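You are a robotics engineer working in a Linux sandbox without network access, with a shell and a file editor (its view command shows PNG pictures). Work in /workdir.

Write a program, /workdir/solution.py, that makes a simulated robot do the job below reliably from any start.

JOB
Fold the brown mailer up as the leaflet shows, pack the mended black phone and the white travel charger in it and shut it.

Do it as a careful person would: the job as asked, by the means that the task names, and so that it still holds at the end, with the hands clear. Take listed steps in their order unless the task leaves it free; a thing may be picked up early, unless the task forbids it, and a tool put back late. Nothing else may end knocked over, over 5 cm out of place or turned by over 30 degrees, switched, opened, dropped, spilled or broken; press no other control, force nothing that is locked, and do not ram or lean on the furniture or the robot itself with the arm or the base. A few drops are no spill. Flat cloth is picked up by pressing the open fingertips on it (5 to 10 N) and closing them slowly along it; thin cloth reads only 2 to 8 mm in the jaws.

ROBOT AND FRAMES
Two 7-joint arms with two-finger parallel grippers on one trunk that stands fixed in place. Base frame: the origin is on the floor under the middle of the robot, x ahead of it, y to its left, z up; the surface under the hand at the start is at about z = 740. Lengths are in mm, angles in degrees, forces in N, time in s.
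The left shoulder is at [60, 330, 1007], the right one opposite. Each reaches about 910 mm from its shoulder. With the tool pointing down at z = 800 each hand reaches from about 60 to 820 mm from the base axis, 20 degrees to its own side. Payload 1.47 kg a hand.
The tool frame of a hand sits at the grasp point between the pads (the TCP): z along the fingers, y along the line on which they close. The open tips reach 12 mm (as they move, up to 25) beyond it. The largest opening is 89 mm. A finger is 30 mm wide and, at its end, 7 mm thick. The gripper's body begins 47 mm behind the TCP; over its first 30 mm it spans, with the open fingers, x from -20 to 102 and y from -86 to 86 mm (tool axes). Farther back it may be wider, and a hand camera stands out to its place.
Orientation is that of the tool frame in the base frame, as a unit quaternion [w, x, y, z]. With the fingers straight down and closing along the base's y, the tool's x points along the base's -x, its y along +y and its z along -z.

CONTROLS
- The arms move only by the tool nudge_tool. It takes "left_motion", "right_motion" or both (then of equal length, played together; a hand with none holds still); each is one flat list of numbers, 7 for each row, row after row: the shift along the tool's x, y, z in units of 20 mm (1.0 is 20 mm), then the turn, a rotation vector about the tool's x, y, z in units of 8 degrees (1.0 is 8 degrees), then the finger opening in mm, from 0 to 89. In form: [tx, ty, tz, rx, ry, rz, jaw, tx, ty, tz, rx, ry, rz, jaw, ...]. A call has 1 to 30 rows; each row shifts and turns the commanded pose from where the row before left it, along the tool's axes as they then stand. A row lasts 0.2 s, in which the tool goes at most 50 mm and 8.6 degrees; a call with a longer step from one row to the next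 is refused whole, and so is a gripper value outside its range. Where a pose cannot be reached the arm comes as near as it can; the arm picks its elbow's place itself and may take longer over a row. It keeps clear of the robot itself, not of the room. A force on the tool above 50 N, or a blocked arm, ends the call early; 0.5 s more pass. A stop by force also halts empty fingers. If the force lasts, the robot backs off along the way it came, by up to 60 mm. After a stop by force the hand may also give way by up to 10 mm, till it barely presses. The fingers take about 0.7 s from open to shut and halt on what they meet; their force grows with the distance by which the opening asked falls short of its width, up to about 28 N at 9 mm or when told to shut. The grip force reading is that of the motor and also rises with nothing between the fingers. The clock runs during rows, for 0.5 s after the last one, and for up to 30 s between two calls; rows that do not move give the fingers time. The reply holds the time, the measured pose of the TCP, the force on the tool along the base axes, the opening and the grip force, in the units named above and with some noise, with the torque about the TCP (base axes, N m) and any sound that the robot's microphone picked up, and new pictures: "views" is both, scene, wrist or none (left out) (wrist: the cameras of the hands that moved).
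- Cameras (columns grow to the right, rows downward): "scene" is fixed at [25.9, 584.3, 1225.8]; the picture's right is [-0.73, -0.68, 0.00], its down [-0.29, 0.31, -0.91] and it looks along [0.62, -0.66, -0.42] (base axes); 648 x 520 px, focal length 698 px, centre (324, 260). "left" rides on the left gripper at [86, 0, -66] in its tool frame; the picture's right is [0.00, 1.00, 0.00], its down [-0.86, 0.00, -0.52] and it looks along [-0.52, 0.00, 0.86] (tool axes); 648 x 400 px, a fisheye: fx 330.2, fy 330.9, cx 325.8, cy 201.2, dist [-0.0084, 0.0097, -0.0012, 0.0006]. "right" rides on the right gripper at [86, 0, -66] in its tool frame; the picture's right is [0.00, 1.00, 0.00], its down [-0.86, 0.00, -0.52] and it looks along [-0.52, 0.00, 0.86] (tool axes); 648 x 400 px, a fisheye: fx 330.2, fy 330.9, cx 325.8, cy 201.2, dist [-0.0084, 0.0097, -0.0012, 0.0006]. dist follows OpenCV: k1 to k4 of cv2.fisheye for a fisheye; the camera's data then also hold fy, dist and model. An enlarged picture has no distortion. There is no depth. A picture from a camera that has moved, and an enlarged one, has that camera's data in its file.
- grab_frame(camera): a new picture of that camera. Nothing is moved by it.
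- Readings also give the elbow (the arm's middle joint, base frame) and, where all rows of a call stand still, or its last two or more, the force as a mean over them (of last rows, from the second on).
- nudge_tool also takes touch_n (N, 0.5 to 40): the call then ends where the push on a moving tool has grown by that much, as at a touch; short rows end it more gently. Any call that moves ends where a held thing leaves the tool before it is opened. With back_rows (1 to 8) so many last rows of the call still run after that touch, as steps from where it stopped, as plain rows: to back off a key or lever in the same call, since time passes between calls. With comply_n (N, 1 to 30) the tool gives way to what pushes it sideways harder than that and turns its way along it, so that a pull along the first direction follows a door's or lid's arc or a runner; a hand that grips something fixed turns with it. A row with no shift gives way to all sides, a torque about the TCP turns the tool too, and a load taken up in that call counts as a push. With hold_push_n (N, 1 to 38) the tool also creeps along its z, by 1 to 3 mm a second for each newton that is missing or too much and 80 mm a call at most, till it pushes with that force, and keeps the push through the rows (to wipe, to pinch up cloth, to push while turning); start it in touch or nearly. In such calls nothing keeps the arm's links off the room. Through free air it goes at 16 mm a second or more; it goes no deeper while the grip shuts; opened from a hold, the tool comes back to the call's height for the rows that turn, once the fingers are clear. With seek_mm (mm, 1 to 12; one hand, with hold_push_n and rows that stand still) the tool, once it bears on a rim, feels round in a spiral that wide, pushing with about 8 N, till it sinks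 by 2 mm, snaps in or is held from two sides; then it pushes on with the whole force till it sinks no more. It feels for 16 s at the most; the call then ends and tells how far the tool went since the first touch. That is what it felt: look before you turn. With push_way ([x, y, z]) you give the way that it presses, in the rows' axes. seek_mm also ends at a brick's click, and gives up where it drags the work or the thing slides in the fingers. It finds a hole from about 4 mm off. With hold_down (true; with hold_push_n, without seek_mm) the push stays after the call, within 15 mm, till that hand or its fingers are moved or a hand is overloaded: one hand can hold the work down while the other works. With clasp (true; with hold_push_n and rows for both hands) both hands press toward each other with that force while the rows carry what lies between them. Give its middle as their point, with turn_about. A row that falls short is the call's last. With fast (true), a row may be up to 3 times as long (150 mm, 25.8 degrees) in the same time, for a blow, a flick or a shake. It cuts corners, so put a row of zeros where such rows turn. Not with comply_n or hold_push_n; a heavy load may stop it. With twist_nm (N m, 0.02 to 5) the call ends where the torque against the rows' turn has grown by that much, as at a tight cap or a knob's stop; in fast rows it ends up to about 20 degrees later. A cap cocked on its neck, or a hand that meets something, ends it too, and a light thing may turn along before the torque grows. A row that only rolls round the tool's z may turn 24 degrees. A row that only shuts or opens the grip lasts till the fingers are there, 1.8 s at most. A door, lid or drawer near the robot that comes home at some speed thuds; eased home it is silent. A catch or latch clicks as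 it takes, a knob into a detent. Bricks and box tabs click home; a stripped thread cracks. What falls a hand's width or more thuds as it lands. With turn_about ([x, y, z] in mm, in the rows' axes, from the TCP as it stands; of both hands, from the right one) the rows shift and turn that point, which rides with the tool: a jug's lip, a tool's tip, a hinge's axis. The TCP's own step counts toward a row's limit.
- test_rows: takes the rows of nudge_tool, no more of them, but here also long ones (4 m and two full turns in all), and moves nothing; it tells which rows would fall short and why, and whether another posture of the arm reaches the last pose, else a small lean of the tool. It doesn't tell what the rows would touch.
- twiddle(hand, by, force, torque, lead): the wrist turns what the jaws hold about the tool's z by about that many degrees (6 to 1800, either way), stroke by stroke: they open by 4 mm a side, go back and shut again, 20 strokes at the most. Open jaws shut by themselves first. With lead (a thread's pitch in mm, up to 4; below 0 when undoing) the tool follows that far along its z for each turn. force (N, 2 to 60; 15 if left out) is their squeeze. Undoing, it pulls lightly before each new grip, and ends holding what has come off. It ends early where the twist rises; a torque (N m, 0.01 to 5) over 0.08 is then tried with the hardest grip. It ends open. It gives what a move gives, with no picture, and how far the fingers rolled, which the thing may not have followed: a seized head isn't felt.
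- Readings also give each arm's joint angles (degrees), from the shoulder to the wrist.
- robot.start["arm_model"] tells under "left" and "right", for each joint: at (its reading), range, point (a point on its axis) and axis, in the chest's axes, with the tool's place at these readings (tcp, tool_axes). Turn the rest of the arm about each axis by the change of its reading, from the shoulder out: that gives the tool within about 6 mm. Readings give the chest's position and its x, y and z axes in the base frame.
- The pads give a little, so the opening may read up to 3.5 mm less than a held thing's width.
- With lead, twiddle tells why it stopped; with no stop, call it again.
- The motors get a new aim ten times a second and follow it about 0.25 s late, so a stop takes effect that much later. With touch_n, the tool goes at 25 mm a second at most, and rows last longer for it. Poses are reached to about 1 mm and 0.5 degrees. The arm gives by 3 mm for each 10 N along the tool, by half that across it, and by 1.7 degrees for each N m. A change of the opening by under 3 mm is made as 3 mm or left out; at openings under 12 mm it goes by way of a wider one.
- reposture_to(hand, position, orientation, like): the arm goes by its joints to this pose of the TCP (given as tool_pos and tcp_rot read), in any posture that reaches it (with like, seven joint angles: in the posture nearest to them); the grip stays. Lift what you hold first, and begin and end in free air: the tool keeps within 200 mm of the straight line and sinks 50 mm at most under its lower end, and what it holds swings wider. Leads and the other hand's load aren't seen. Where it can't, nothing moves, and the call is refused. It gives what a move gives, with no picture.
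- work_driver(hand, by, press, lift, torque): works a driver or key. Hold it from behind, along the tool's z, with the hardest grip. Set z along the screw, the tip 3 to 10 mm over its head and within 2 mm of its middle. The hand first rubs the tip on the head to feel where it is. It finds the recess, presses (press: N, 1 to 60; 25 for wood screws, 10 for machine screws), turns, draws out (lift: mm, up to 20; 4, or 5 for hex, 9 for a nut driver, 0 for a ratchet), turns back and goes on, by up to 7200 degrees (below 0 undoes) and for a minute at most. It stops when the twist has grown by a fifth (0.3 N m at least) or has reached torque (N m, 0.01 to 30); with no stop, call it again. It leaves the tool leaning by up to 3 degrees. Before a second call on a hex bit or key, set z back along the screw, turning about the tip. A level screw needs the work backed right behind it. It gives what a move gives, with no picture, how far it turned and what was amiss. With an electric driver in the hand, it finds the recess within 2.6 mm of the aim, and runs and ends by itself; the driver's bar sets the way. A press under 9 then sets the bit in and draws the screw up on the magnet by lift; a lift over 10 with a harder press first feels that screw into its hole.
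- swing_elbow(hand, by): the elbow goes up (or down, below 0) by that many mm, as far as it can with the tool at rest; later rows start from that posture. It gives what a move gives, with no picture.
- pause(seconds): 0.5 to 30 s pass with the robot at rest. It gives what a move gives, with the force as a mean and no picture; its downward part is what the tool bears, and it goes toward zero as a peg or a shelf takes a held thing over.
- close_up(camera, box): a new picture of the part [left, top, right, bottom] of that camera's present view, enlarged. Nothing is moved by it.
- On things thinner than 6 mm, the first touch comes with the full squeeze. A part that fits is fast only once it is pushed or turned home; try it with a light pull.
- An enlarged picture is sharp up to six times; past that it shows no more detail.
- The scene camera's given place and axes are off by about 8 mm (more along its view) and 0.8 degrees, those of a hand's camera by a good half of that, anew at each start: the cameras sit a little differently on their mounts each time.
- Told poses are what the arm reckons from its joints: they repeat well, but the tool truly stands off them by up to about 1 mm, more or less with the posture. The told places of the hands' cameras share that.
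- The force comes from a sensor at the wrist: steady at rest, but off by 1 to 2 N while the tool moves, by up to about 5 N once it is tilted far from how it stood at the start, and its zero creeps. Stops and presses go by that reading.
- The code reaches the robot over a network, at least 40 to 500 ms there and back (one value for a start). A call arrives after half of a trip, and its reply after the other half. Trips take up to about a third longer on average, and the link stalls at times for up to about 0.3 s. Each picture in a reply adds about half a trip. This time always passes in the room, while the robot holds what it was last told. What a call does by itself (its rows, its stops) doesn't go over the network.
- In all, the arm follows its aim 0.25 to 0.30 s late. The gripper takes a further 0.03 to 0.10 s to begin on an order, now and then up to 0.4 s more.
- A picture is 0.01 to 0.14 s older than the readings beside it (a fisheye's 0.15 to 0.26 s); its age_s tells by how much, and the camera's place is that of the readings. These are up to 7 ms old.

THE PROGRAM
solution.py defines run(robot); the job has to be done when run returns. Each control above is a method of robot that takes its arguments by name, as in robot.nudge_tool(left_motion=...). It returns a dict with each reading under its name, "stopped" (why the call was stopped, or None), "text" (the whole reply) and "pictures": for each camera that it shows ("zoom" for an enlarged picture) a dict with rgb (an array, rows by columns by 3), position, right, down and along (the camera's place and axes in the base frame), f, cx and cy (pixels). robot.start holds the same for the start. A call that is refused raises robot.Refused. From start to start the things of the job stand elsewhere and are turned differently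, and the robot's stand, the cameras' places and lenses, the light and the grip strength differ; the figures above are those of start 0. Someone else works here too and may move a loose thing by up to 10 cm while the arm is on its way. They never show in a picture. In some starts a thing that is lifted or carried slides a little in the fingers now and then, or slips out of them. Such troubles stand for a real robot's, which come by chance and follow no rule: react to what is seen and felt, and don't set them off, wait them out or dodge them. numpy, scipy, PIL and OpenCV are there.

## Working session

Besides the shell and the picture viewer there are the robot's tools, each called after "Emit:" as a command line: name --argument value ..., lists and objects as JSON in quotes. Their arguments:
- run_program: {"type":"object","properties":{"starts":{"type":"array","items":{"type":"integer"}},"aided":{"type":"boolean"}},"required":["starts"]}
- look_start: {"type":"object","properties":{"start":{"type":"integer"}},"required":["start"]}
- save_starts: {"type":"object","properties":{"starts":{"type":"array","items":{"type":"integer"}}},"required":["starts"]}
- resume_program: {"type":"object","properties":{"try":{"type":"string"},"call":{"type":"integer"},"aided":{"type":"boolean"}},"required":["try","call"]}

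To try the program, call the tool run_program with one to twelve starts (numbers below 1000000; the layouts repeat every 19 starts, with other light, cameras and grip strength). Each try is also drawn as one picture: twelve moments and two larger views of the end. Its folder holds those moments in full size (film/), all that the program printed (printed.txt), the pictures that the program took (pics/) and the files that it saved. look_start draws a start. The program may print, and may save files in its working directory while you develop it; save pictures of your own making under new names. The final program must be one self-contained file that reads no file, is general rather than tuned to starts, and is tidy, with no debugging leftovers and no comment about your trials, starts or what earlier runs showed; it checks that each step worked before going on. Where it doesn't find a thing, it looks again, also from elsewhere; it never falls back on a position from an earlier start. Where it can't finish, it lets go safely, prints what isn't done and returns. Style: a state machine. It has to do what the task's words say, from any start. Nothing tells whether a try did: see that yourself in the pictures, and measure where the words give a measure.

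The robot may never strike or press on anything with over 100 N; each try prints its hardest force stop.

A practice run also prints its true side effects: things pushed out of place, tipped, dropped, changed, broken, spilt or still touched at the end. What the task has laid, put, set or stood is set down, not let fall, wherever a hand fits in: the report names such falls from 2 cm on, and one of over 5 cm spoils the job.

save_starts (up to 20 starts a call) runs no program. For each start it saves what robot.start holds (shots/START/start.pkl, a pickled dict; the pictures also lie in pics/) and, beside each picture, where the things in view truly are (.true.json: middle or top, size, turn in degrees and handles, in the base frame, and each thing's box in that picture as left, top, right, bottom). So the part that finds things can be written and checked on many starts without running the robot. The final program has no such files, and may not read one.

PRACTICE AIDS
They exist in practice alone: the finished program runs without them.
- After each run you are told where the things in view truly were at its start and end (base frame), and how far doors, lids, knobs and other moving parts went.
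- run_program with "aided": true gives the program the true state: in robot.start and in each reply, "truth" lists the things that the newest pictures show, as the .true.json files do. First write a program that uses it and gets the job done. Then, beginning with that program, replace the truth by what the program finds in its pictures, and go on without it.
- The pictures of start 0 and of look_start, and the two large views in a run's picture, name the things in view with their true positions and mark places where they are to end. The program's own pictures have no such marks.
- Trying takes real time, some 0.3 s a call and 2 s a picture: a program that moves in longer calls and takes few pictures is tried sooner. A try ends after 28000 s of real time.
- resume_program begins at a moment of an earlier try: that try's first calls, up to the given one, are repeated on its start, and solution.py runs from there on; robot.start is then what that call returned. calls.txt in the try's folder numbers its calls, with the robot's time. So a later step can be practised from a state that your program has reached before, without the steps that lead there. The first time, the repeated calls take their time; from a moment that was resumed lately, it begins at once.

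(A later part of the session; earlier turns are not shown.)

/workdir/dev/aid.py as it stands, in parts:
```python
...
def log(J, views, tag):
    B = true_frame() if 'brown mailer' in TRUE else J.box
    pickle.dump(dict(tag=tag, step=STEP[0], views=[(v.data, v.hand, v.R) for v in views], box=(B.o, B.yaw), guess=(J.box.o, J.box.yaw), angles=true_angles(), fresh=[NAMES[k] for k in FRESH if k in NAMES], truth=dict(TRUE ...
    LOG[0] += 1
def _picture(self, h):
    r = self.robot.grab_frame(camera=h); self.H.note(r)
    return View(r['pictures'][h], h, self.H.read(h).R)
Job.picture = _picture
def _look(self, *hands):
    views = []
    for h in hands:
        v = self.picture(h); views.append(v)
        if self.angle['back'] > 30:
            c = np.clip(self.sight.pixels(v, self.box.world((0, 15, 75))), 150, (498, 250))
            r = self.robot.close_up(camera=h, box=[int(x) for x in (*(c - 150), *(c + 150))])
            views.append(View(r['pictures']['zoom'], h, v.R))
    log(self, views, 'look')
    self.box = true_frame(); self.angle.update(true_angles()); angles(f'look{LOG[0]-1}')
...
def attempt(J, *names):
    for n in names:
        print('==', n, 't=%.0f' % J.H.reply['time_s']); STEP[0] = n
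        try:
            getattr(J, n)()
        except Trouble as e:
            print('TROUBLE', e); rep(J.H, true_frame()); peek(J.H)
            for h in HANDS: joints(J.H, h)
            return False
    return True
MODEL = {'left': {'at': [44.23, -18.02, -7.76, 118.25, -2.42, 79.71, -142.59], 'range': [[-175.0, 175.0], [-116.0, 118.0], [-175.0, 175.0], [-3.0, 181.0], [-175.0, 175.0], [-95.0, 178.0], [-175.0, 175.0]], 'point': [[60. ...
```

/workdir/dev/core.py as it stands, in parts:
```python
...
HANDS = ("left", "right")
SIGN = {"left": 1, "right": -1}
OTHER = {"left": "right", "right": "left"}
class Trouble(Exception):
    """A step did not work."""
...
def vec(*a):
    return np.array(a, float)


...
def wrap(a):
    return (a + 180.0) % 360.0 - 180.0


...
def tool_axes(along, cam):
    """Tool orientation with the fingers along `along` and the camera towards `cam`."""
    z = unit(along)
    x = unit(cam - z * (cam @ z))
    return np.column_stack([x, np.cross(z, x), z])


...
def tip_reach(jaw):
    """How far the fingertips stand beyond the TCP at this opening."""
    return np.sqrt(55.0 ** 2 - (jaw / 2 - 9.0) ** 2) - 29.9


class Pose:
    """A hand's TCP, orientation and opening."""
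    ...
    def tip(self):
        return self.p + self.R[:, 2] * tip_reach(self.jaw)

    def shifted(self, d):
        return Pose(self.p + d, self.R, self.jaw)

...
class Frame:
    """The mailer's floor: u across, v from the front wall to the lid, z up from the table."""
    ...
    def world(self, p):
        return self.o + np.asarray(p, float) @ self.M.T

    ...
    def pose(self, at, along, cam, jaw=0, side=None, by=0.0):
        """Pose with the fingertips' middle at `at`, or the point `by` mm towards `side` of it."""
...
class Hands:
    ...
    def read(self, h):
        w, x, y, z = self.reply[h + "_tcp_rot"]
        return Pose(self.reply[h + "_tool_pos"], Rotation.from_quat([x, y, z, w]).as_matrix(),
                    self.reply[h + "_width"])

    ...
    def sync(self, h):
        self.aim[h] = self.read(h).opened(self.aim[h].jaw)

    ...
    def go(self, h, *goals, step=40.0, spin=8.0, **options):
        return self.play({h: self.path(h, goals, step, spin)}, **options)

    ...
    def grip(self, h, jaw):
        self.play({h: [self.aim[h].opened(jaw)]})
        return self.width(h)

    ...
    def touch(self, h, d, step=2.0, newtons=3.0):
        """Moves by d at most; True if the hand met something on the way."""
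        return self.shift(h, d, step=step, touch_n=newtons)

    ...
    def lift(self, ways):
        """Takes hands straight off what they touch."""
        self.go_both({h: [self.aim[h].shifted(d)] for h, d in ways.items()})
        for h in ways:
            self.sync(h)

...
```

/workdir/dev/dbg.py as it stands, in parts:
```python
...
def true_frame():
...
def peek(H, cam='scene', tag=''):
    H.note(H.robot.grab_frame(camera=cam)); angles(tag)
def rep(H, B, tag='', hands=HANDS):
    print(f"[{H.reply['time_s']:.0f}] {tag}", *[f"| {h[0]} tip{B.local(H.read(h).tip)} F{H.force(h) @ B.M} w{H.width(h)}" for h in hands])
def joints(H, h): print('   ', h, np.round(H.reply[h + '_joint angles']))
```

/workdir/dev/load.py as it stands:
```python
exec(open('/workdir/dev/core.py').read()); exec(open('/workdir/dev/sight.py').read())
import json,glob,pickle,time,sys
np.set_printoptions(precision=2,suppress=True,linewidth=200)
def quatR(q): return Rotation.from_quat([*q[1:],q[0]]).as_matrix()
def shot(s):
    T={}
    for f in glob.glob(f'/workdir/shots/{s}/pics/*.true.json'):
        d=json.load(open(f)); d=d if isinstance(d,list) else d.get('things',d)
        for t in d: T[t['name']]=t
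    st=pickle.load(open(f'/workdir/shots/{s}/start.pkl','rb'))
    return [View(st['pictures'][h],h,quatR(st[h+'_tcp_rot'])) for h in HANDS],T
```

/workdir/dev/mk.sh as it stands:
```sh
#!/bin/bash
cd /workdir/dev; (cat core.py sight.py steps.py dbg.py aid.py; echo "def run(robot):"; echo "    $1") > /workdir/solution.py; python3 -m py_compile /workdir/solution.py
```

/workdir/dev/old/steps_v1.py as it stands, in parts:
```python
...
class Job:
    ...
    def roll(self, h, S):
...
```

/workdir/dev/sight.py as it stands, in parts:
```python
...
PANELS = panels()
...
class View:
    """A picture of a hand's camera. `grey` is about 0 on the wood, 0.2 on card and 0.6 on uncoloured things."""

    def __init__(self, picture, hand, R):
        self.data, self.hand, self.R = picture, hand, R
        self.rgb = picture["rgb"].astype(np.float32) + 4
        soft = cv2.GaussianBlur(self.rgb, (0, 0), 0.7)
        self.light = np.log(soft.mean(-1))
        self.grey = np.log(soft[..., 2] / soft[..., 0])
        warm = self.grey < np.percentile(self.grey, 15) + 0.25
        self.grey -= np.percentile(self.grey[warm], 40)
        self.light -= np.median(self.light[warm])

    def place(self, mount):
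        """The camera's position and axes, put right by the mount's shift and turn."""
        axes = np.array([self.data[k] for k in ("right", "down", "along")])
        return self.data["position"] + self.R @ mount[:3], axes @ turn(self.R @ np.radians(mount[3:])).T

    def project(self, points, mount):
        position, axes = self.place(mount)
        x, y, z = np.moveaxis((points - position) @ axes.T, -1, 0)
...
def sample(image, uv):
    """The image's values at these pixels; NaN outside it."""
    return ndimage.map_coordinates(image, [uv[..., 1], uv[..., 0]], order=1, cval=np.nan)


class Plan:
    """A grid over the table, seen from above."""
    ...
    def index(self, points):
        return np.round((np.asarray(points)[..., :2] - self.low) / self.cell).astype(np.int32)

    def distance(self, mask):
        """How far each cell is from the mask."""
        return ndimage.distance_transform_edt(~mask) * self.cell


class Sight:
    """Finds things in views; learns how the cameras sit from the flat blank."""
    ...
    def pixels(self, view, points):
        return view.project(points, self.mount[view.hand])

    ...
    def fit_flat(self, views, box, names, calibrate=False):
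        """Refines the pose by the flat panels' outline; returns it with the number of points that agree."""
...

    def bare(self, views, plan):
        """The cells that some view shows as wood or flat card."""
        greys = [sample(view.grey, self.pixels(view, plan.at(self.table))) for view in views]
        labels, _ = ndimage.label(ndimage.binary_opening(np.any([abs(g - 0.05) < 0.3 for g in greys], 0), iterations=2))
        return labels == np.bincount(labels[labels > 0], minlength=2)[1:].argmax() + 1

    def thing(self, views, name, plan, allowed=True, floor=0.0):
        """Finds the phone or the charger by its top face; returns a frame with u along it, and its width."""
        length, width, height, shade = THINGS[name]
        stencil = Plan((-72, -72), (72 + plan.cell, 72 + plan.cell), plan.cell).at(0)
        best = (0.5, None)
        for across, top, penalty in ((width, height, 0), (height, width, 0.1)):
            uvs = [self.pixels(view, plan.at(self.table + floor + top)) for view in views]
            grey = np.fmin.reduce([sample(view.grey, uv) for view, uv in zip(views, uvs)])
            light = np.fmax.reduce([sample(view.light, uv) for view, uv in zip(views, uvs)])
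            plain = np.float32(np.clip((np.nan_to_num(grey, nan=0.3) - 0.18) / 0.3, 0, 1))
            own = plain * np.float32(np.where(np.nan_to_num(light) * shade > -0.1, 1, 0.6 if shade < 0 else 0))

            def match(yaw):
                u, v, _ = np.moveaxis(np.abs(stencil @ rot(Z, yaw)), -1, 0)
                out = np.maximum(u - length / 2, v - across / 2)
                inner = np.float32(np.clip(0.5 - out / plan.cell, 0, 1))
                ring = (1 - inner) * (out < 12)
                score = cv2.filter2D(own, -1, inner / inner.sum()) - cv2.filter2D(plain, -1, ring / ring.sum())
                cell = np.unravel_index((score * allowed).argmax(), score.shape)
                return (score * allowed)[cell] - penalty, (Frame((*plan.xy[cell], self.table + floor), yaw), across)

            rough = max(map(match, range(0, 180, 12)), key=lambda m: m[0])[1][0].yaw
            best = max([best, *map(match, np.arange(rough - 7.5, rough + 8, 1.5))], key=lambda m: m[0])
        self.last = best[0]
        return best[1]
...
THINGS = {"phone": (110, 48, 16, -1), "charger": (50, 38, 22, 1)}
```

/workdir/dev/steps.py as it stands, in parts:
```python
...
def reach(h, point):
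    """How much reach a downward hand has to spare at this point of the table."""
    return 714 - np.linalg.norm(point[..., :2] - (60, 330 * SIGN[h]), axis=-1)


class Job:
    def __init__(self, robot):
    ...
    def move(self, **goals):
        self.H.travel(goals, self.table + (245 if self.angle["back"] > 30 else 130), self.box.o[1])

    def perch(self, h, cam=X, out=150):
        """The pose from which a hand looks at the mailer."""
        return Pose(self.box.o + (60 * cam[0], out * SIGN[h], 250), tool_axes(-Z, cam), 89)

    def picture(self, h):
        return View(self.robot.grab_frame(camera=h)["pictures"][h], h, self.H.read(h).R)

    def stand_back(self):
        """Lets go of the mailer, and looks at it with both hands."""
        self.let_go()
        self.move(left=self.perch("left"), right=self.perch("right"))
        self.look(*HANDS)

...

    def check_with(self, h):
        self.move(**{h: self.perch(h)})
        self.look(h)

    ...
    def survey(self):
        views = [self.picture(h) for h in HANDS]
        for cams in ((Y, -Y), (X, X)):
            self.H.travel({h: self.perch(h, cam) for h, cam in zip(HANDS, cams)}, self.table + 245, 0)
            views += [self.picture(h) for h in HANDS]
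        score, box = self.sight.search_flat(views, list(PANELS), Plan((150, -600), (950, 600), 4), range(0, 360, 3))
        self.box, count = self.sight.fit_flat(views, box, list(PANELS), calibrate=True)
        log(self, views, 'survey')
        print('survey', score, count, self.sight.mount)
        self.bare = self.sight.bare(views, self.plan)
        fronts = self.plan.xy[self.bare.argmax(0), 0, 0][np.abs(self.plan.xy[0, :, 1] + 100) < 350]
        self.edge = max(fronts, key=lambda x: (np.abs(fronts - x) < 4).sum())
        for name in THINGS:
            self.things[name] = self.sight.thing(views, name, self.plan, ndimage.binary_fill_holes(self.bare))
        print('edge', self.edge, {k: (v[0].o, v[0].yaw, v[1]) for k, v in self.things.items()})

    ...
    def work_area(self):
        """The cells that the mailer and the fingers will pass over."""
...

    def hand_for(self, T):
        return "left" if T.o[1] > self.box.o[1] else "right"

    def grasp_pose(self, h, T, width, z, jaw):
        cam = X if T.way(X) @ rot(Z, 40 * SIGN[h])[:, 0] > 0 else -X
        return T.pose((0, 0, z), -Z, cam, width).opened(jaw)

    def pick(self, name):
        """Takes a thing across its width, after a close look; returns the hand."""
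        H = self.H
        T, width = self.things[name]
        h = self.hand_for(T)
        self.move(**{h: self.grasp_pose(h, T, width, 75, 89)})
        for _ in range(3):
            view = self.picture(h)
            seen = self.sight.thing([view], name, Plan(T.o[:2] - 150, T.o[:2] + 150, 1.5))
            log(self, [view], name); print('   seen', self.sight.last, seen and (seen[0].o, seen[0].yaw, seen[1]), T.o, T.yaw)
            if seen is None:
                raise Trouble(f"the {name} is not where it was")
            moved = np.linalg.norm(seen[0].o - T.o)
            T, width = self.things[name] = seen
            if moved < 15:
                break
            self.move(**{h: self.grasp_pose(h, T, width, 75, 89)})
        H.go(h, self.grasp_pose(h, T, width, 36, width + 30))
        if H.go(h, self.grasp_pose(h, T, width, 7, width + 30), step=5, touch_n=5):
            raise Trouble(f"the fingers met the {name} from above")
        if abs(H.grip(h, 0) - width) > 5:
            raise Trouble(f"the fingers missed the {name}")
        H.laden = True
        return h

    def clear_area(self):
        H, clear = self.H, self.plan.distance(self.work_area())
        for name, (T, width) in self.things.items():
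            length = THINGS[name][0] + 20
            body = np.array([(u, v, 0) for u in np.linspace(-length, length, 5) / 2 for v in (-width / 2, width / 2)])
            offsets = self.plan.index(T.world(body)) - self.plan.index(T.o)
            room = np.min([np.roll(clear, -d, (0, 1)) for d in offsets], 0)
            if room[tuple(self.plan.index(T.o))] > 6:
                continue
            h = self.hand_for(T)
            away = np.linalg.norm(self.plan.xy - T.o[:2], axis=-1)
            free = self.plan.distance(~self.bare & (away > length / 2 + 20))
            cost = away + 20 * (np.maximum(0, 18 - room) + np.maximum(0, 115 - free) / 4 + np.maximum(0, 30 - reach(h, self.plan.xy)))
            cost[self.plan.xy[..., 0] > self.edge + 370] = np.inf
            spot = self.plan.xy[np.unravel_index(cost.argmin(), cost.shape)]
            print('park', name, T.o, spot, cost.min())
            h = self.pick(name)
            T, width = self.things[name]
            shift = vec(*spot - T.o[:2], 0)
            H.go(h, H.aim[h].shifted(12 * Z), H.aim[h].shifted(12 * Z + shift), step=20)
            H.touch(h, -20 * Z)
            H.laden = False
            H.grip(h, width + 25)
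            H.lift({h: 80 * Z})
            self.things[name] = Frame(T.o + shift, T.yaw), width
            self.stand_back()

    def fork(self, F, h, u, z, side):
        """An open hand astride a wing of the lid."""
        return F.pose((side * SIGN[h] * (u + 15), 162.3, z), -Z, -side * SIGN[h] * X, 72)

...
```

Emit:
run_program --starts '[2,6,12,18]' --aided true

```text
start 2: the program ran to its end; ended at 38 s after 22 calls; force stops 0; side effects: none; picture: runs/036_start2/film.png
truly, at the start (base frame, mm): brown mailer middle [613.0, -90.0, 741.0], turned -55.0 degrees; mended black phone middle [655.0, -340.0, 748.0], turned -171.0 degrees; brown mailer inside top [617.0, -87.0, 743.0], turned -55.0 degrees; white travel charger middle [640.0, 294.0, 751.0], turned -97.0 degrees; brown mailer left inner wall middle [506.0, 62.0, 741.0], turned to -0.0 degrees (shut 90.0, open 0.0); brown mailer front wall middle [547.0, -137.0, 741.0], turned to 0.0 degrees (shut 90.0, open 0.0); brown mailer left wall top middle [525.0, 35.0, 741.0], turned to -0.0 degrees (shut 90.0, open 0.0); brown mailer left front ear middle [485.0, -49.0, 741.0], turned to -0.0 degrees (shut 90.0, open 0.0); brown mailer right front ear middle [610.0, -224.0, 741.0], turned to -0.0 degrees (shut 90.0, open 0.0); brown mailer left outer wall middle [544.0, 7.0, 741.0], turned to -0.0 degrees (shut 90.0, open 0.0); brown mailer left back ear middle [617.0, 45.0, 741.0], turned to 0.0 degrees (shut 90.0, open 0.0); brown mailer right outer wall middle [682.0, -187.0, 741.0], turned to -0.0 degrees (shut 90.0, open 0.0); brown mailer left lid wing middle [688.0, 85.0, 741.0], turned to 0.0 degrees (shut 90.0, open 0.0); brown mailer right wall top middle [702.0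, -214.0, 741.0], turned to -0.0 degrees (shut 90.0, open 0.0); brown mailer right inner wall middle [721.0, -241.0, 741.0], turned to -0.0 degrees (shut 90.0, open 0.0); brown mailer back wall middle [680.0, -42.0, 741.0], turned to -0.0 degrees (shut 90.0, open 0.0)
truly, at the end (base frame, mm): brown mailer middle [613.0, -90.0, 741.0], turned -55.0 degrees; mended black phone middle [572.0, -352.0, 748.0], turned -167.0 degrees; brown mailer inside top [617.0, -87.0, 743.0], turned -55.0 degrees; white travel charger middle [640.0, 294.0, 751.0], turned -97.0 degrees; brown mailer right inner wall middle [721.0, -241.0, 741.0], turned to -0.0 degrees (shut 90.0, open 0.0); brown mailer right front ear middle [610.0, -224.0, 741.0], turned to -0.0 degrees (shut 90.0, open 0.0); brown mailer right wall top middle [702.0, -214.0, 741.0], turned to -0.0 degrees (shut 90.0, open 0.0); brown mailer right outer wall middle [682.0, -187.0, 741.0], turned to -0.0 degrees (shut 90.0, open 0.0); brown mailer right back ear middle [741.0, -130.0, 741.0], turned to 0.0 degrees (shut 90.0, open 0.0); brown mailer front wall middle [547.0, -137.0, 741.0], turned to 0.0 degrees (shut 90.0, open 0.0); brown mailer left inner wall middle [506.0, 62.0, 741.0], turned to -0.0 degrees (shut 90.0, open 0.0); brown mailer left back ear middle [617.0, 45.0, 741.0], turned to 0.0 degrees (shut 90.0, open 0.0); brown mailer left wall top middle [525.0, 35.0, 741.0], turned to -0.0 degrees (shut 90.0, open 0.0); brown mailer left outer wall middle [544.0, 7.0, 741.0], turned to -0.0 degrees (shut 90.0, open 0.0); brown mailer left lid wing middle [688.0, 85.0, 741.0], turned to 0.0 degrees (shut 90.0, open 0.0); brown mailer back wall middle [680.0, -42.0, 741.0], turned to -0.0 degrees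 (shut 90.0, open 0.0)
truly, parts that move: brown mailer left inner wall turns from 90 (shut) to 0 (open) degrees: -0 at the start, -0 to -0 on the way, -0 at the end; brown mailer front wall turns from 90 (shut) to 0 (open) degrees: 0 at the start, 0 to 0 on the way, 0 at the end; brown mailer left wall top turns from 90 (shut) to 0 (open) degrees: -0 at the start, -0 to -0 on the way, -0 at the end; brown mailer left front ear turns from 90 (shut) to 0 (open) degrees: -0 at the start, -0 to -0 on the way, -0 at the end; brown mailer right front ear turns from 90 (shut) to 0 (open) degrees: -0 at the start, -0 to -0 on the way, -0 at the end; brown mailer left outer wall turns from 90 (shut) to 0 (open) degrees: -0 at the start, -0 to -0 on the way, -0 at the end; brown mailer left back ear turns from 90 (shut) to 0 (open) degrees: 0 at the start, 0 to 0 on the way, 0 at the end; brown mailer right outer wall turns from 90 (shut) to 0 (open) degrees: -0 at the start, -0 to -0 on the way, -0 at the end
   >> ELBOW [76.9, -459.9, 1273.9]
== survey t=0
   >> ELBOW [76.9, -459.9, 1273.9]
   >> ELBOW [76.9, -459.9, 1273.9]
survey 1.3857973 1236 {'left': array([ 0.8, -1.6,  2.7,  0.1,  0.5, -0.5]), 'right': array([-1.9,  2.7,  3.7, -0.1, -0.3, -0.1])}
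edge 393 {'phone': (array([ 654., -336.,  740.]), np.float64(97.5), 48), 'charger': (array([630., 294., 740.]), np.float64(-1.5), 38)}
== clear_area t=22
park phone [ 654. -336.  740.] [ 636 -369] 37.589892258425
   seen 0.88374513 (array([ 655.5, -342. ,  740. ]), np.float64(99.0), 48) [ 654. -336.  740.] 97.5
TROUBLE the fingers missed the phone
[38]  | l tip[-226.6   94.6  237.3] F[-0.3 -0.   0.2] w88.8 | r tip[ 230.2 -110.5    5.9] F[0.1 0.2 0.1] w0.0
     box [613.0, -90.0, 741.0] -55.0 0 
    left [ 18.  11.   2. 100.  -0.  69.  20.]
    right [-1. 38. -0. 97.  0. 45. 80.]

start 6: the program ran to its end; ended at 70 s after 38 calls; force stops 0; side effects: parcel right dust is still touched; parcel left dust is still touched; picture: runs/036_start6/film.png
truly, at the start (base frame, mm): brown mailer middle [570.0, 65.0, 741.0], turned 177.0 degrees; mended black phone middle [557.0, -279.0, 748.0], turned 142.0 degrees; brown mailer inside top [570.0, 61.0, 743.0], turned 177.0 degrees; white travel charger middle [548.0, 339.0, 751.0], turned 50.0 degrees; brown mailer right lid wing middle [462.0, -92.0, 741.0], turned to 0.0 degrees (shut 90.0, open 0.0); brown mailer right front ear middle [467.0, 151.0, 741.0], turned to -0.0 degrees (shut 90.0, open 0.0); brown mailer right back ear middle [458.0, -9.0, 741.0], turned to 0.0 degrees (shut 90.0, open 0.0); brown mailer tuck flap middle [557.0, -174.0, 741.0], turned to -0.0 degrees (shut 90.0, open 0.0); brown mailer lid middle [561.0, -97.0, 741.0], turned to -0.0 degrees (shut 90.0, open 0.0); brown mailer right wall top middle [417.0, 74.0, 741.0], turned to -0.0 degrees (shut 90.0, open 0.0); brown mailer right inner wall middle [384.0, 75.0, 741.0], turned to -0.0 degrees (shut 90.0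, open 0.0); brown mailer right outer wall middle [451.0, 72.0, 741.0], turned to -0.0 degrees (shut 90.0, open 0.0); brown mailer back wall middle [565.0, -17.0, 741.0], turned to -0.0 degrees (shut 90.0, open 0.0); brown mailer front wall middle [575.0, 147.0, 741.0], turned to 0.0 degrees (shut 90.0, open 0.0); brown mailer left lid wing middle [660.0, -103.0, 741.0], turned to 0.0 degrees (shut 90.0, open 0.0); brown mailer left back ear middle [673.0, -21.0, 741.0], turned to 0.0 degrees (shut 90.0, open 0.0)
truly, at the end (base frame, mm): brown mailer middle [344.0, 61.0, 742.0], turned 167.0 degrees; mended black phone middle [523.0, -292.0, 748.0], turned 142.0 degrees; brown mailer inside top [343.0, 57.0, 743.0], turned 167.0 degrees; white travel charger middle [548.0, 339.0, 751.0], turned 50.0 degrees; brown mailer left lid wing middle [402.0, -120.0, 742.0], turned to -0.4 degrees (shut 90.0, open 0.0); brown mailer right lid wing middle [209.0, -74.0, 740.0], turned to -1.1 degrees (shut 90.0, open 0.0); brown mailer left back ear middle [429.0, -42.0, 742.0], turned to 0.1 degrees (shut 90.0, open 0.0); brown mailer right back ear middle [220.0, 8.0, 741.0], turned to 0.0 degrees (shut 90.0, open 0.0); brown mailer lid middle [306.0, -97.0, 741.0], turned to 0.1 degrees (shut 90.0, open 0.0); brown mailer back wall middle [325.0, -19.0, 741.0], turned to -0.2 degrees (shut 90.0, open 0.0); brown mailer tuck flap middle [288.0, -171.0, 741.0], turned to 0.2 degrees (shut 90.0, open 0.0); brown mailer left outer wall middle [459.0, 34.0, 742.0], turned to 0.1 degrees (shut 90.0, open 0.0); brown mailer left wall top middle [492.0, 26.0, 742.0], turned to 0.0 degrees (shut 90.0, open 0.0); brown mailer right outer wall middle [228.0, 89.0, 741.0], turned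 to 0.6 degrees (shut 90.0, open 0.0); brown mailer right wall top middle [195.0, 97.0, 742.0], turned to -0.1 degrees (shut 90.0, open 0.0); brown mailer left inner wall middle [524.0, 18.0, 743.0], turned to 0.0 degrees (shut 90.0, open 0.0)
truly, parts that move: brown mailer right lid wing turns from 90 (shut) to 0 (open) degrees: 0 at the start, -1.1 to 0 on the way, -1.1 at the end; brown mailer right front ear turns from 90 (shut) to 0 (open) degrees: -0 at the start, -0 to -0 on the way, -0 at the end; brown mailer right back ear turns from 90 (shut) to 0 (open) degrees: 0 at the start, 0 to 0 on the way, 0 at the end; brown mailer tuck flap turns from 90 (shut) to 0 (open) degrees: -0 at the start, -0 to 0.2 on the way, 0.2 at the end; brown mailer lid turns from 90 (shut) to 0 (open) degrees: -0 at the start, -0 to 0.1 on the way, 0.1 at the end; brown mailer right wall top turns from 90 (shut) to 0 (open) degrees: -0 at the start, -0.1 to -0 on the way, -0.1 at the end; brown mailer right inner wall turns from 90 (shut) to 0 (open) degrees: -0 at the start, -0 to -0 on the way, -0 at the end; brown mailer right outer wall turns from 90 (shut) to 0 (open) degrees: -0 at the start, -0 to 0.6 on the way, 0.6 at the end
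== survey t=0
survey 1.184063 1322 {'left': array([ 2.4,  6.8, -4.2,  0.3, -0.2, -0.1]), 'right': array([-6.3, -2.3, -5.6, -0.3, -0. , -0.1])}
edge 153 {'phone': (array([ 558., -276.,  740.]), np.float64(52.5), 48), 'charger': (array([555., 330., 740.]), np.float64(139.5), 38)}
== clear_area t=23
park phone [ 558. -276.  740.] [ 522 -291] 39.0
   seen 0.89569706 (array([ 558., -279.,  740.]), np.float64(52.5), 48) [ 558. -276.  740.] 52.5
    look2 box [570.0, 65.0, 741.0] 177.0 0 
== drag_blank t=48
== turn_blank t=48
[62] table | l tip[135.4 163.3   0.6] F[ 0.1 -0.2  0.8] w72.2 | r tip[-135.4  161.9    0.3] F[-0.2 -0.2  0.6] w72.2
   >> left hand out of reach, approached as far as the arm can: row 27 (row 27: the arm would meet the robot's body; short by 3.0 mm and 1.0 degrees)
TROUBLE a pose is out of reach
[70]  | l tip[121.7 167.1  -1.7] F[ 2.2 -0.7  0.3] w72.2 | r tip[-113.8  160.5    0.4] F[-3.9 -0.1  3. ] w73.7
     box [344.0, 61.0, 742.0] 167.0 0 
    left [ 53.  16.  19. 139. -11.  26.  69.]
    right [  24.   14.    6.  141.   -3.   26. -136.]

start 12: the program ran to its end; ended at 42 s after 22 calls; force stops 0; side effects: none; picture: runs/036_start12/film.png
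truly, at the start (base frame, mm): brown mailer middle [464.0, 143.0, 741.0], turned -74.0 degrees; mended black phone middle [466.0, -193.0, 748.0], turned 63.0 degrees; brown mailer inside top [468.0, 144.0, 743.0], turned -74.0 degrees; white travel charger middle [508.0, 418.0, 751.0], turned 82.0 degrees; brown mailer left inner wall middle [413.0, 322.0, 741.0], turned to -0.0 degrees (shut 90.0, open 0.0); brown mailer left wall top middle [422.0, 290.0, 741.0], turned to -0.0 degrees (shut 90.0, open 0.0); brown mailer left back ear middle [512.0, 269.0, 741.0], turned to 0.0 degrees (shut 90.0, open 0.0); brown mailer left outer wall middle [431.0, 258.0, 741.0], turned to -0.0 degrees (shut 90.0, open 0.0); brown mailer left lid wing middle [593.0, 284.0, 741.0], turned to 0.0 degrees (shut 90.0, open 0.0); brown mailer right inner wall middle [516.0, -35.0, 741.0], turned to -0.0 degrees (shut 90.0, open 0.0); brown mailer right wall top middle [507.0, -4.0, 741.0], turned to -0.0 degrees (shut 90.0, open 0.0); brown mailer left front ear middle [357.0, 224.0, 741.0], turned to -0.0 degrees (shut 90.0, open 0.0); brown mailer right front ear middle [417.0, 18.0, 741.0], turned to -0.0 degrees (shut 90.0, open 0.0); brown mailer right outer wall middle [497.0, 29.0, 741.0], turned to -0.0 degrees (shut 90.0, open 0.0); brown mailer back wall middle [543.0, 166.0, 741.0], turned to -0.0 degrees (shut 90.0, open 0.0); brown mailer lid middle [620.0, 188.0, 741.0], turned to -0.0 degrees (shut 90.0, open 0.0)
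truly, at the end (base frame, mm): brown mailer middle [464.0, 143.0, 741.0], turned -74.0 degrees; mended black phone middle [383.0, -199.0, 748.0], turned 60.0 degrees; brown mailer inside top [468.0, 144.0, 743.0], turned -74.0 degrees; white travel charger middle [508.0, 418.0, 751.0], turned 82.0 degrees; brown mailer right inner wall middle [516.0, -35.0, 741.0], turned to -0.0 degrees (shut 90.0, open 0.0); brown mailer right wall top middle [507.0, -4.0, 741.0], turned to -0.0 degrees (shut 90.0, open 0.0); brown mailer right front ear middle [417.0, 18.0, 741.0], turned to -0.0 degrees (shut 90.0, open 0.0); brown mailer right outer wall middle [497.0, 29.0, 741.0], turned to -0.0 degrees (shut 90.0, open 0.0); brown mailer back wall middle [543.0, 166.0, 741.0], turned to -0.0 degrees (shut 90.0, open 0.0); brown mailer lid middle [620.0, 188.0, 741.0], turned to -0.0 degrees (shut 90.0, open 0.0); brown mailer right back ear middle [572.0, 62.0, 741.0], turned to 0.0 degrees (shut 90.0, open 0.0); brown mailer right lid wing middle [648.0, 93.0, 741.0], turned to 0.0 degrees (shut 90.0, open 0.0); brown mailer left back ear middle [512.0, 269.0, 741.0], turned to 0.0 degrees (shut 90.0, open 0.0); brown mailer left lid wing middle [593.0, 284.0, 741.0], turned to 0.0 degrees (shut 90.0, open 0.0); brown mailer tuck flap middle [694.0, 210.0, 741.0], turned to -0.0 degrees (shut 90.0, open 0.0); brown mailer left outer wall middle [431.0, 258.0, 741.0], turned to -0.0 degrees (shut 90.0, open 0.0)
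truly, parts that move: brown mailer left inner wall turns from 90 (shut) to 0 (open) degrees: -0 at the start, -0 to -0 on the way, -0 at the end; brown mailer left wall top turns from 90 (shut) to 0 (open) degrees: -0 at the start, -0 to -0 on the way, -0 at the end; brown mailer left back ear turns from 90 (shut) to 0 (open) degrees: 0 at the start, 0 to 0 on the way, 0 at the end; brown mailer left outer wall turns from 90 (shut) to 0 (open) degrees: -0 at the start, -0 to -0 on the way, -0 at the end; brown mailer left lid wing turns from 90 (shut) to 0 (open) degrees: 0 at the start, 0 to 0 on the way, 0 at the end; brown mailer right inner wall turns from 90 (shut) to 0 (open) degrees: -0 at the start, -0 to -0 on the way, -0 at the end; brown mailer right wall top turns from 90 (shut) to 0 (open) degrees: -0 at the start, -0 to -0 on the way, -0 at the end; brown mailer left front ear turns from 90 (shut) to 0 (open) degrees: -0 at the start, -0 to -0 on the way, -0 at the end
== survey t=0
survey 1.3558942 1190 {'left': array([ 4.3,  1.9, -0.2,  0. , -0.3,  0.3]), 'right': array([-3. ,  0.2,  4.9, -0. , -0. ,  0.1])}
edge 153 {'phone': (array([ 468., -192.,  740.]), np.float64(153.0), 48), 'charger': (array([516., 417., 740.]), np.float64(171.0), 38)}
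== clear_area t=24
park phone [ 468. -192.  740.] [ 468 -330] 138.0
   seen 0.88954586 (array([ 466.5, -195. ,  740. ]), np.float64(153.0), 48) [ 468. -192.  740.] 153.0
TROUBLE the fingers missed the phone
[41]  | l tip[ 20.   93.8 238.1] F[-0.  -0.2 -0. ] w88.8 | r tip[324.7 -92.4   6.1] F[ 0.2  0.2 -0.5] w0.0
     box [464.0, 143.0, 741.0] -74.0 0 
    left [ 16.  11.   4. 100.  -1.  70.  21.]
    right [ 17.  13.   2. 138.  -1.  29.  46.]

start 18: the program ran to its end; ended at 35 s after 22 calls; force stops 0; side effects: none; picture: runs/036_start18/film.png
truly, at the start (base frame, mm): brown mailer middle [508.0, -93.0, 741.0], turned 28.0 degrees; mended black phone middle [500.0, -398.0, 748.0], turned 113.0 degrees; brown mailer inside top [506.0, -90.0, 743.0], turned 28.0 degrees; white travel charger middle [496.0, 260.0, 751.0], turned -31.0 degrees; brown mailer left front ear middle [452.0, -215.0, 741.0], turned to -0.0 degrees (shut 90.0, open 0.0); brown mailer front wall middle [547.0, -165.0, 741.0], turned to 0.0 degrees (shut 90.0, open 0.0); brown mailer left outer wall middle [403.0, -150.0, 741.0], turned to -0.0 degrees (shut 90.0, open 0.0); brown mailer tuck flap middle [394.0, 117.0, 741.0], turned to -0.0 degrees (shut 90.0, open 0.0); brown mailer lid middle [431.0, 50.0, 741.0], turned to -0.0 degrees (shut 90.0, open 0.0); brown mailer left wall top middle [374.0, -166.0, 741.0], turned to -0.0 degrees (shut 90.0, open 0.0); brown mailer right lid wing middle [518.0, 97.0, 741.0], turned to 0.0 degrees (shut 90.0, open 0.0); brown mailer left inner wall middle [345.0, -182.0, 741.0], turned to -0.0 degrees (shut 90.0, open 0.0); brown mailer right front ear middle [641.0, -113.0, 741.0], turned to -0.0 degrees (shut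 90.0, open 0.0); brown mailer back wall middle [469.0, -21.0, 741.0], turned to -0.0 degrees (shut 90.0, open 0.0); brown mailer right back ear middle [564.0, 29.0, 741.0], turned to 0.0 degrees (shut 90.0, open 0.0); brown mailer left lid wing middle [344.0, 2.0, 741.0], turned to 0.0 degrees (shut 90.0, open 0.0)
truly, at the end (base frame, mm): brown mailer middle [508.0, -93.0, 741.0], turned 28.0 degrees; mended black phone middle [500.0, -398.0, 748.0], turned 113.0 degrees; brown mailer inside top [506.0, -90.0, 743.0], turned 28.0 degrees; white travel charger middle [509.0, 353.0, 751.0], turned -31.0 degrees; brown mailer right lid wing middle [518.0, 97.0, 741.0], turned to 0.0 degrees (shut 90.0, open 0.0); brown mailer tuck flap middle [394.0, 117.0, 741.0], turned to -0.0 degrees (shut 90.0, open 0.0); brown mailer lid middle [431.0, 50.0, 741.0], turned to -0.0 degrees (shut 90.0, open 0.0); brown mailer right back ear middle [564.0, 29.0, 741.0], turned to 0.0 degrees (shut 90.0, open 0.0); brown mailer front wall middle [547.0, -165.0, 741.0], turned to 0.0 degrees (shut 90.0, open 0.0); brown mailer right front ear middle [641.0, -113.0, 741.0], turned to -0.0 degrees (shut 90.0, open 0.0); brown mailer back wall middle [469.0, -21.0, 741.0], turned to -0.0 degrees (shut 90.0, open 0.0); brown mailer left front ear middle [452.0, -215.0, 741.0], turned to -0.0 degrees (shut 90.0, open 0.0); brown mailer right outer wall middle [613.0, -37.0, 741.0], turned to -0.0 degrees (shut 90.0, open 0.0); brown mailer right wall top middle [643.0, -21.0, 741.0], turned to -0.0 degrees (shut 90.0, open 0.0); brown mailer left outer wall middle [403.0, -150.0, 741.0], turned to -0.0 degrees (shut 90.0, open 0.0); brown mailer left lid wing middle [344.0, 2.0, 741.0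], turned to 0.0 degrees (shut 90.0, open 0.0)
truly, parts that move: brown mailer left front ear turns from 90 (shut) to 0 (open) degrees: -0 at the start, -0 to -0 on the way, -0 at the end; brown mailer front wall turns from 90 (shut) to 0 (open) degrees: 0 at the start, 0 to 0 on the way, 0 at the end; brown mailer left outer wall turns from 90 (shut) to 0 (open) degrees: -0 at the start, -0 to -0 on the way, -0 at the end; brown mailer tuck flap turns from 90 (shut) to 0 (open) degrees: -0 at the start, -0 to -0 on the way, -0 at the end; brown mailer lid turns from 90 (shut) to 0 (open) degrees: -0 at the start, -0 to -0 on the way, -0 at the end; brown mailer left wall top turns from 90 (shut) to 0 (open) degrees: -0 at the start, -0 to -0 on the way, -0 at the end; brown mailer right lid wing turns from 90 (shut) to 0 (open) degrees: 0 at the start, 0 to 0 on the way, 0 at the end; brown mailer left inner wall turns from 90 (shut) to 0 (open) degrees: -0 at the start, -0 to -0 on the way, -0 at the end
   >> ELBOW [125.9, -452.0, 1269.9]
== survey t=0
   >> ELBOW [126.1, -452.9, 1270.0]
   >> ELBOW [125.9, -452.0, 1270.0]
survey 1.2051058 1373 {'left': array([-2. , -2.8,  2.2,  0.3, -0.3,  0.3]), 'right': array([-6.3, -4.2,  5.1,  0. , -0.4, -0.4])}
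edge 153 {'phone': (array([ 501., -393.,  740.]), np.float64(24.0), 48), 'charger': (array([492., 252., 740.]), np.float64(57.0), 38)}
== clear_area t=22
park charger [492. 252. 740.] [510 357] 106.53168542738823
   seen 0.88290286 (array([492., 255., 740.]), np.float64(58.5), 38) [492. 252. 740.] 57.0
TROUBLE the fingers missed the charger
[35]  | l tip[149.9 314.2   7.8] F[0.2 0.2 0.1] w0.0 | r tip[ 18.4 -74.3 238.5] F[0.3 0.7 0.3] w88.9
     box [508.0, -93.0, 741.0] 28.0 0 
    left [ 18.  15.  -8. 135.   4.  30.  66.]
    right [ 22.  11.  -2. 100.   0.  69.  20.]
```

```bash
cd /workdir/dev; cat >> load.py <<'E'
def look(run,i):
    d=pickle.load(open(glob.glob(f'/workdir/runs/{run}/**/look{i:02d}.pkl',recursive=True)[0],'rb'))
    d['V']=[View(*v) for v in d['views']]; d['B']=Frame(*d['box']); d['S']=Sight(740.); d['S'].mount=d['mount']; return d
def bgr(v): return np.ascontiguousarray(v.data['rgb'][...,::-1])
def turbo(a,k=255,o=60): return cv2.applyColorMap(np.nan_to_num(a*k+o).clip(0,255).astype(np.uint8),cv2.COLORMAP_TURBO)
E
ls ../runs/036_start6; cat > /tmp/t.py <<'E'
exec(open('/workdir/dev/load.py').read())
P=Plan((150,-750),(950,750),3)
d=look('036_start6',0)
rows=[np.hstack([bgr(d['V'][i]),turbo(d['V'][i].grey),bgr(d['V'][i+1])]) for i in (2,4)]
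t=[]
for s in (6,12,18,2):
    d=look(f'036_start{s}',0); t.append(cv2.resize(np.uint8(d['S'].bare(d['V'],P)*255)[::-1,::-1],(486,260)))
    B,n=d['S'].fit_flat(d['V'],d['B'],list(PANELS),True); print(B.o-d['B'].o,wrap(B.yaw-d['B'].yaw),n,np.median(np.abs(d['S'].last[0])))
rows.append(np.dstack([np.hstack(t)]*3))
cv2.imwrite('/tmp/m1.png',np.vstack(rows))
E
python3 /tmp/t.py
```

```text
calls.txt
film
film.png
look00.pkl
look01.pkl
look02.pkl
pics
printed.txt
solution.py
[1.54 0.3  0.  ] -0.15486333795209362 1322 0.3686455581123576
[0.08 0.72 0.  ] -0.05113433922247168 1191 0.3077274358672443
[-0.25  0.73  0.  ] 0.4021747678386589 1373 0.439799984853966
[0.84 0.09 0.  ] 0.40851743351325354 1236 0.30915888545178183
```

View /tmp/m1.png

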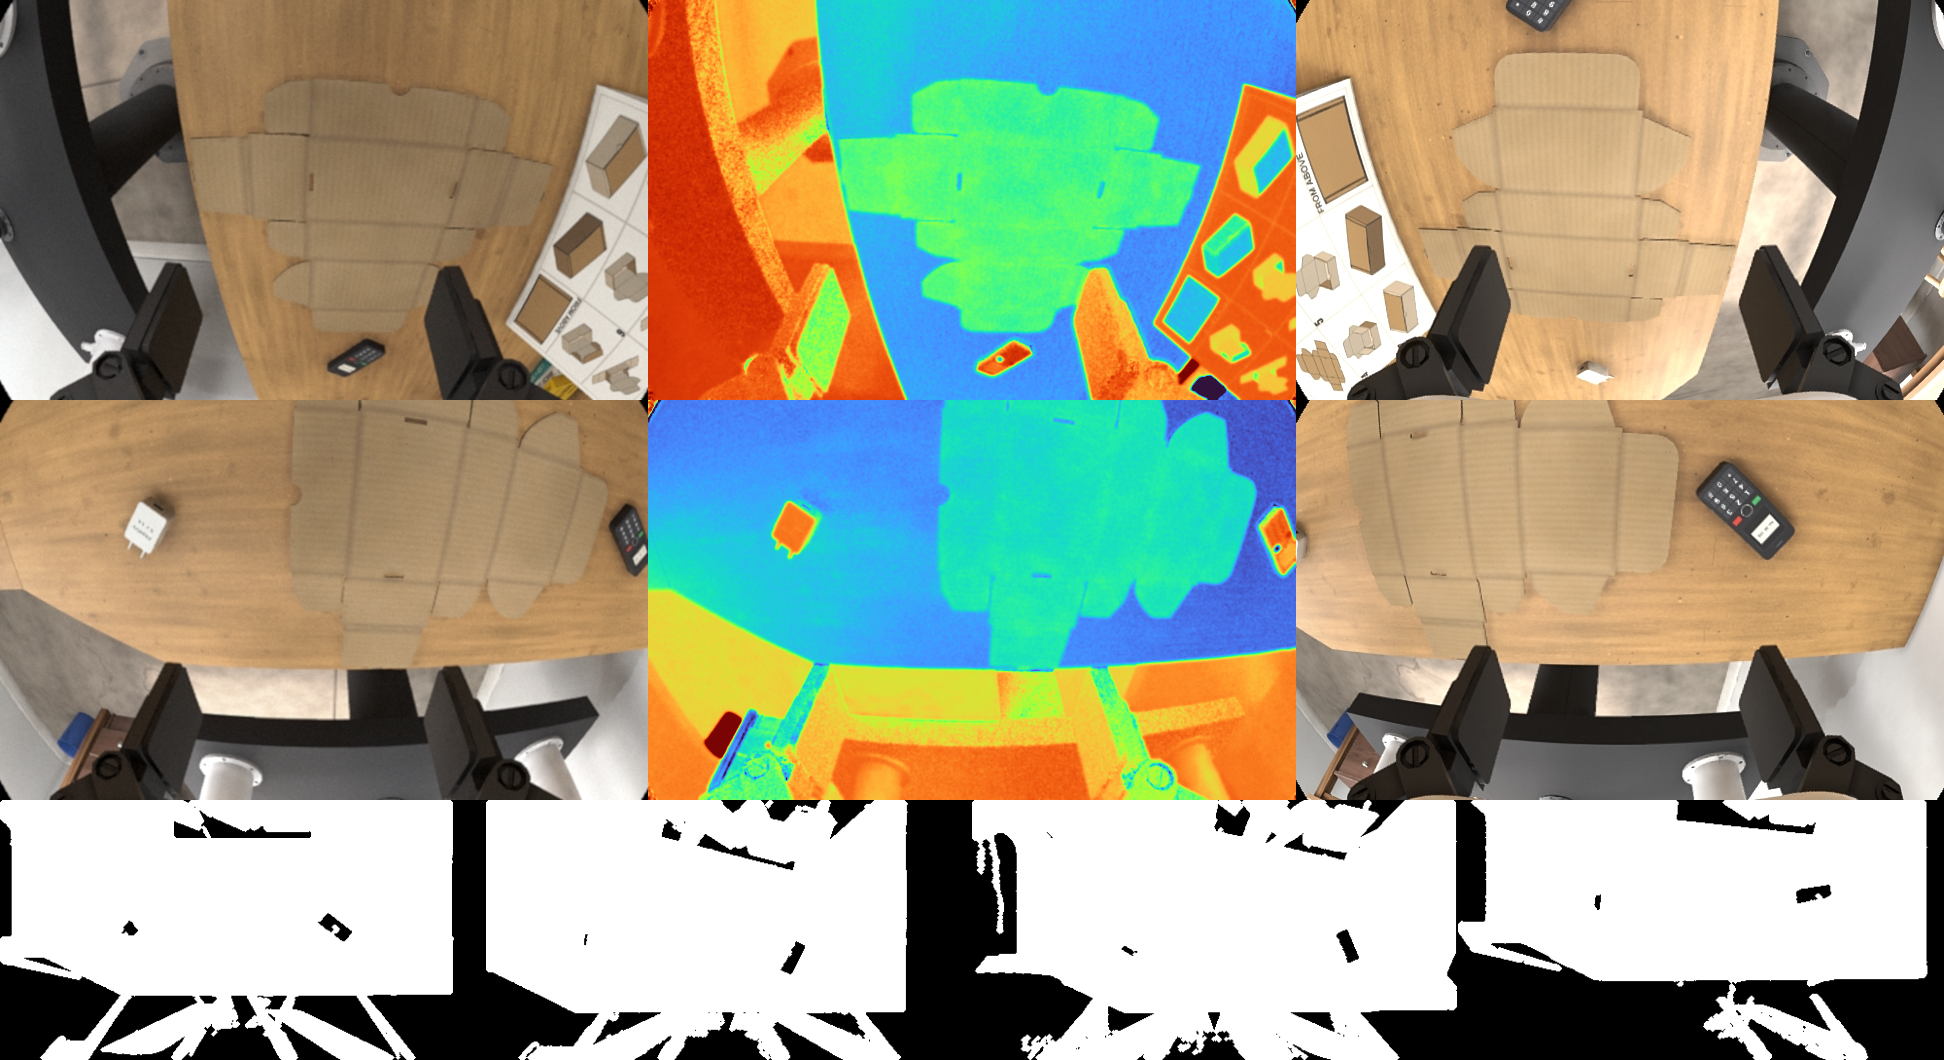

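```bash
cd /workdir/dev; python3 - <<'E'
s=open('sight.py').read()
s=s.replace('''    def __init__(self, picture, hand, R):
        self.data, self.hand, self.R = picture, hand, R
''','''    def __init__(self, picture, hand, pose):
        self.data, self.hand, self.R = picture, hand, pose.R
''')
s=s.replace('''        self.light -= np.median(self.light[warm])
''','''        self.light -= np.median(self.light[warm])
        fingers = np.zeros(self.grey.shape, np.uint8)
        y, z = pose.jaw / 2, tip_reach(pose.jaw)
        for side in (1, -1):
            corners = [(x, side * a, b) for x in (-19, 19) for a, b in ((y - 3, z + 3), (y + 12, z + 3), (y + 40, z - 58), (y - 10, z - 58))]
            uv = self.project(pose.p + np.array(corners) @ pose.R.T, np.zeros(6))
            cv2.fillConvexPoly(fingers, cv2.convexHull(np.int32(np.clip(uv, -5000, 5000))), 1)
        self.grey[fingers > 0] = self.light[fingers > 0] = np.nan
''')
i=s.index('    def bare(self'); j=s.index('    def thing(self')
s=s[:i]+'''    def bare(self, views, plan):
        """The cells that most views show as wood or flat card."""
        votes = np.zeros(plan.shape)
        for view in views:
            uv = self.pixels(view, plan.at(self.table))
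            grey = sample(view.grey, uv)
            votes += np.where((abs(grey - 0.05) < 0.33) & (sample(view.light, uv) > -0.8), 1.1, -1.0 * np.isfinite(grey))
        labels, _ = ndimage.label(ndimage.binary_opening(votes > 0, iterations=2))
        return labels == np.bincount(labels[labels > 0], minlength=2)[1:].argmax() + 1

'''+s[j:]
open('sight.py','w').write(s)

s=open('steps.py').read()
s=s.replace('["pictures"][h], h, self.H.read(h).R)','["pictures"][h], h, self.H.read(h))')
i=s.index('    def pick(self'); j=s.index('    def fork(self')
s=s[:i]+'''    def glance(self, h, name, around, radius):
        view = self.picture(h)
        seen = self.sight.thing([view], name, Plan(around[:2] - radius, around[:2] + radius, 1.5))
        log(self, [view], name); print('   seen', self.sight.last, seen and (seen[0].o, seen[0].yaw, seen[1]), around)
        return seen

    def seek(self, name):
        """Looks for a thing from above where it was last seen, then from other places."""
        last = [self.things[name][0].o] if self.things.get(name) else []
        for spot in last + [vec(self.edge + 180, y, self.table) for y in (-330, 330, -80, 80)]:
            h = self.hand_for(spot)
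            at = vec(min(spot[0], 600), spot[1] - 50 * SIGN[h], self.table + 250)
            self.move(**{h: Pose(at, tool_axes(-Z, -SIGN[h] * Y), 89), OTHER[h]: self.perch(OTHER[h], out=330)})
            seen = self.glance(h, name, spot, 220)
            if seen:
                return seen
        raise Trouble(f"the {name} is nowhere to be seen")

    def hover(self, name):
        """Brings a hand right over a thing, and returns the hand."""
        seen = self.things.get(name)
        for _ in range(4):
            T, width = self.things[name] = seen or self.seek(name)
            h = self.hand_for(T.o)
            self.move(**{h: self.grasp_pose(h, T, width, 75, 89)})
            seen = self.glance(h, name, T.o, 130)
            if seen and np.linalg.norm(seen[0].o - T.o) < 15:
                self.things[name] = seen
                return h
        raise Trouble(f"the {name} cannot be made out")

    def take(self, h, name):
        H, (T, width) = self.H, self.things[name]
        H.go(h, self.grasp_pose(h, T, width, 36, width + 30))
        if H.go(h, self.grasp_pose(h, T, width, 7, width + 30), step=5, touch_n=5):
            raise Trouble(f"the fingers met the {name} from above")
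        if abs(H.grip(h, 0) - width) > 5:
            H.grip(h, width + 30)
            raise Trouble(f"the fingers missed the {name}")
        H.laden = True

    def room(self, name):
        """How clear of the work area the thing would be with its middle at each cell."""
        (T, width), length = self.things[name], THINGS[name][0] + 20
        clear = self.plan.distance(self.work_area())
        body = np.array([(u, v, 0) for u in np.linspace(-length, length, 5) / 2 for v in (-width / 2, width / 2)])
        return np.min([np.roll(clear, self.plan.index(T.o) - cell, (0, 1)) for cell in self.plan.index(T.world(body))], 0)

    def in_the_way(self, name):
        return self.room(name)[tuple(self.plan.index(self.things[name][0].o))] < 6

    def clear_area(self):
        H = self.H
        for name in filter(self.in_the_way, THINGS):
            h = self.hover(name)
            T, width = self.things[name]
            if self.in_the_way(name):
                away = np.linalg.norm(self.plan.xy - T.o[:2], axis=-1)
                free = self.plan.distance(~ndimage.binary_fill_holes(self.bare))
                lacking = (18 - self.room(name), (115 - free) / 4, 30 - reach(h, self.plan.xy), self.plan.xy[..., 0] - self.edge - 370)
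                cost = away + 20 * np.maximum(lacking, 0).sum(0)
                shift = vec(*self.plan.xy[np.unravel_index(cost.argmin(), cost.shape)] - T.o[:2], 0)
                print('park', name, T.o, shift, cost.min())
                self.take(h, name)
                H.go(h, H.aim[h].shifted(12 * Z), H.aim[h].shifted(12 * Z + shift), step=20)
                H.touch(h, -20 * Z)
                H.laden = False
                H.grip(h, width + 25)
                H.lift({h: 80 * Z})
                self.things[name] = Frame(T.o + shift, T.yaw), width
            self.stand_back()

'''+s[j:]
s=s.replace('''    def hand_for(self, T):
        return "left" if T.o[1] > self.box.o[1] else "right"''','''    def hand_for(self, point):
        return "left" if point[1] > self.box.o[1] else "right"''')
s=s.replace('''        h = self.pick(name)
''','''        h = self.hover(name)
        self.take(h, name)
''')
s=s.replace('''    def check_with(self, h):''','''    def recover(self):
        """Takes the hands off whatever they touch, and looks again."""
        H = self.H
        H.laden = False
        for h in HANDS:
            H.sync(h)
        for h in HANDS:
            if h != self.holder and H.aim[h].tip[2] < self.table + 200:
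                H.lift({h: -30 * H.aim[h].R[:, 2] + 5 * Z})
        self.stand_back()

    def check_with(self, h):''')
s=s.replace("np.abs(self.plan.xy[0, :, 1] + 100) < 350]","self.bare.any(0) & (np.abs(self.plan.xy[0, :, 1] + 100) < 350)]")
open('steps.py','w').write(s)
a=open('aid.py').read()
a=a.replace("views=[(v.data, v.hand, v.R) for v in views]","views=[(v.data, v.hand, *v.pose) for v in views]")
a=a.replace("    return View(r['pictures'][h], h, self.H.read(h).R)","    return mkview(r['pictures'][h], h, self.H.read(h))")
a=a.replace("View(r['pictures']['zoom'], h, v.R)","mkview(r['pictures']['zoom'], h, self.H.read(h))")
a=a.replace("def _picture","def mkview(p, h, P):\n    v = View(p, h, P); v.pose = (P.p, P.R, P.jaw); return v\ndef _picture")
i=a.index("        print('==', n"); j=a.index("    return True\nMODEL")
a=a[:i]+'''        STEP[0] = n
        for k in range(3):
            print('==', n, 't=%.0f' % J.H.reply['time_s'])
            try:
                getattr(J, n)(); break
            except Trouble as e:
                print('TROUBLE', e); rep(J.H, true_frame()); peek(J.H)
                for h in HANDS: joints(J.H, h)
                if k == 2 or n not in ('clear_area', 'phone', 'charger', 'drag_blank', 'turn_blank'): return False
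                J.recover()
'''+a[j:]
open('aid.py','w').write(a)
l=open('load.py').read()
l=l.replace("View(st['pictures'][h],h,quatR(st[h+'_tcp_rot']))","View(st['pictures'][h],h,Pose(st[h+'_tool_pos'],quatR(st[h+'_tcp_rot']),89))")
l=l.replace("[View(*v) for v in d['views']]","[View(v[0],v[1],Pose(*v[2:]) if len(v)>3 else Pose(v[0]['position']-v[2]@vec(86,0,-66),v[2],89)) for v in d['views']]")
open('load.py','w').write(l)
E
python3 /tmp/t.py
```

```text
[1.54 0.31 0.  ] -0.15530332073660702 1241 0.38215972520644476
[0.05 0.69 0.  ] -0.057470684866189004 1095 0.30840745755216187
[-0.19  0.8   0.  ] 0.36428953675985554 1238 0.426844778844106
[0.83 0.06 0.  ] 0.39887794922208286 1114 0.3051753027304118
```

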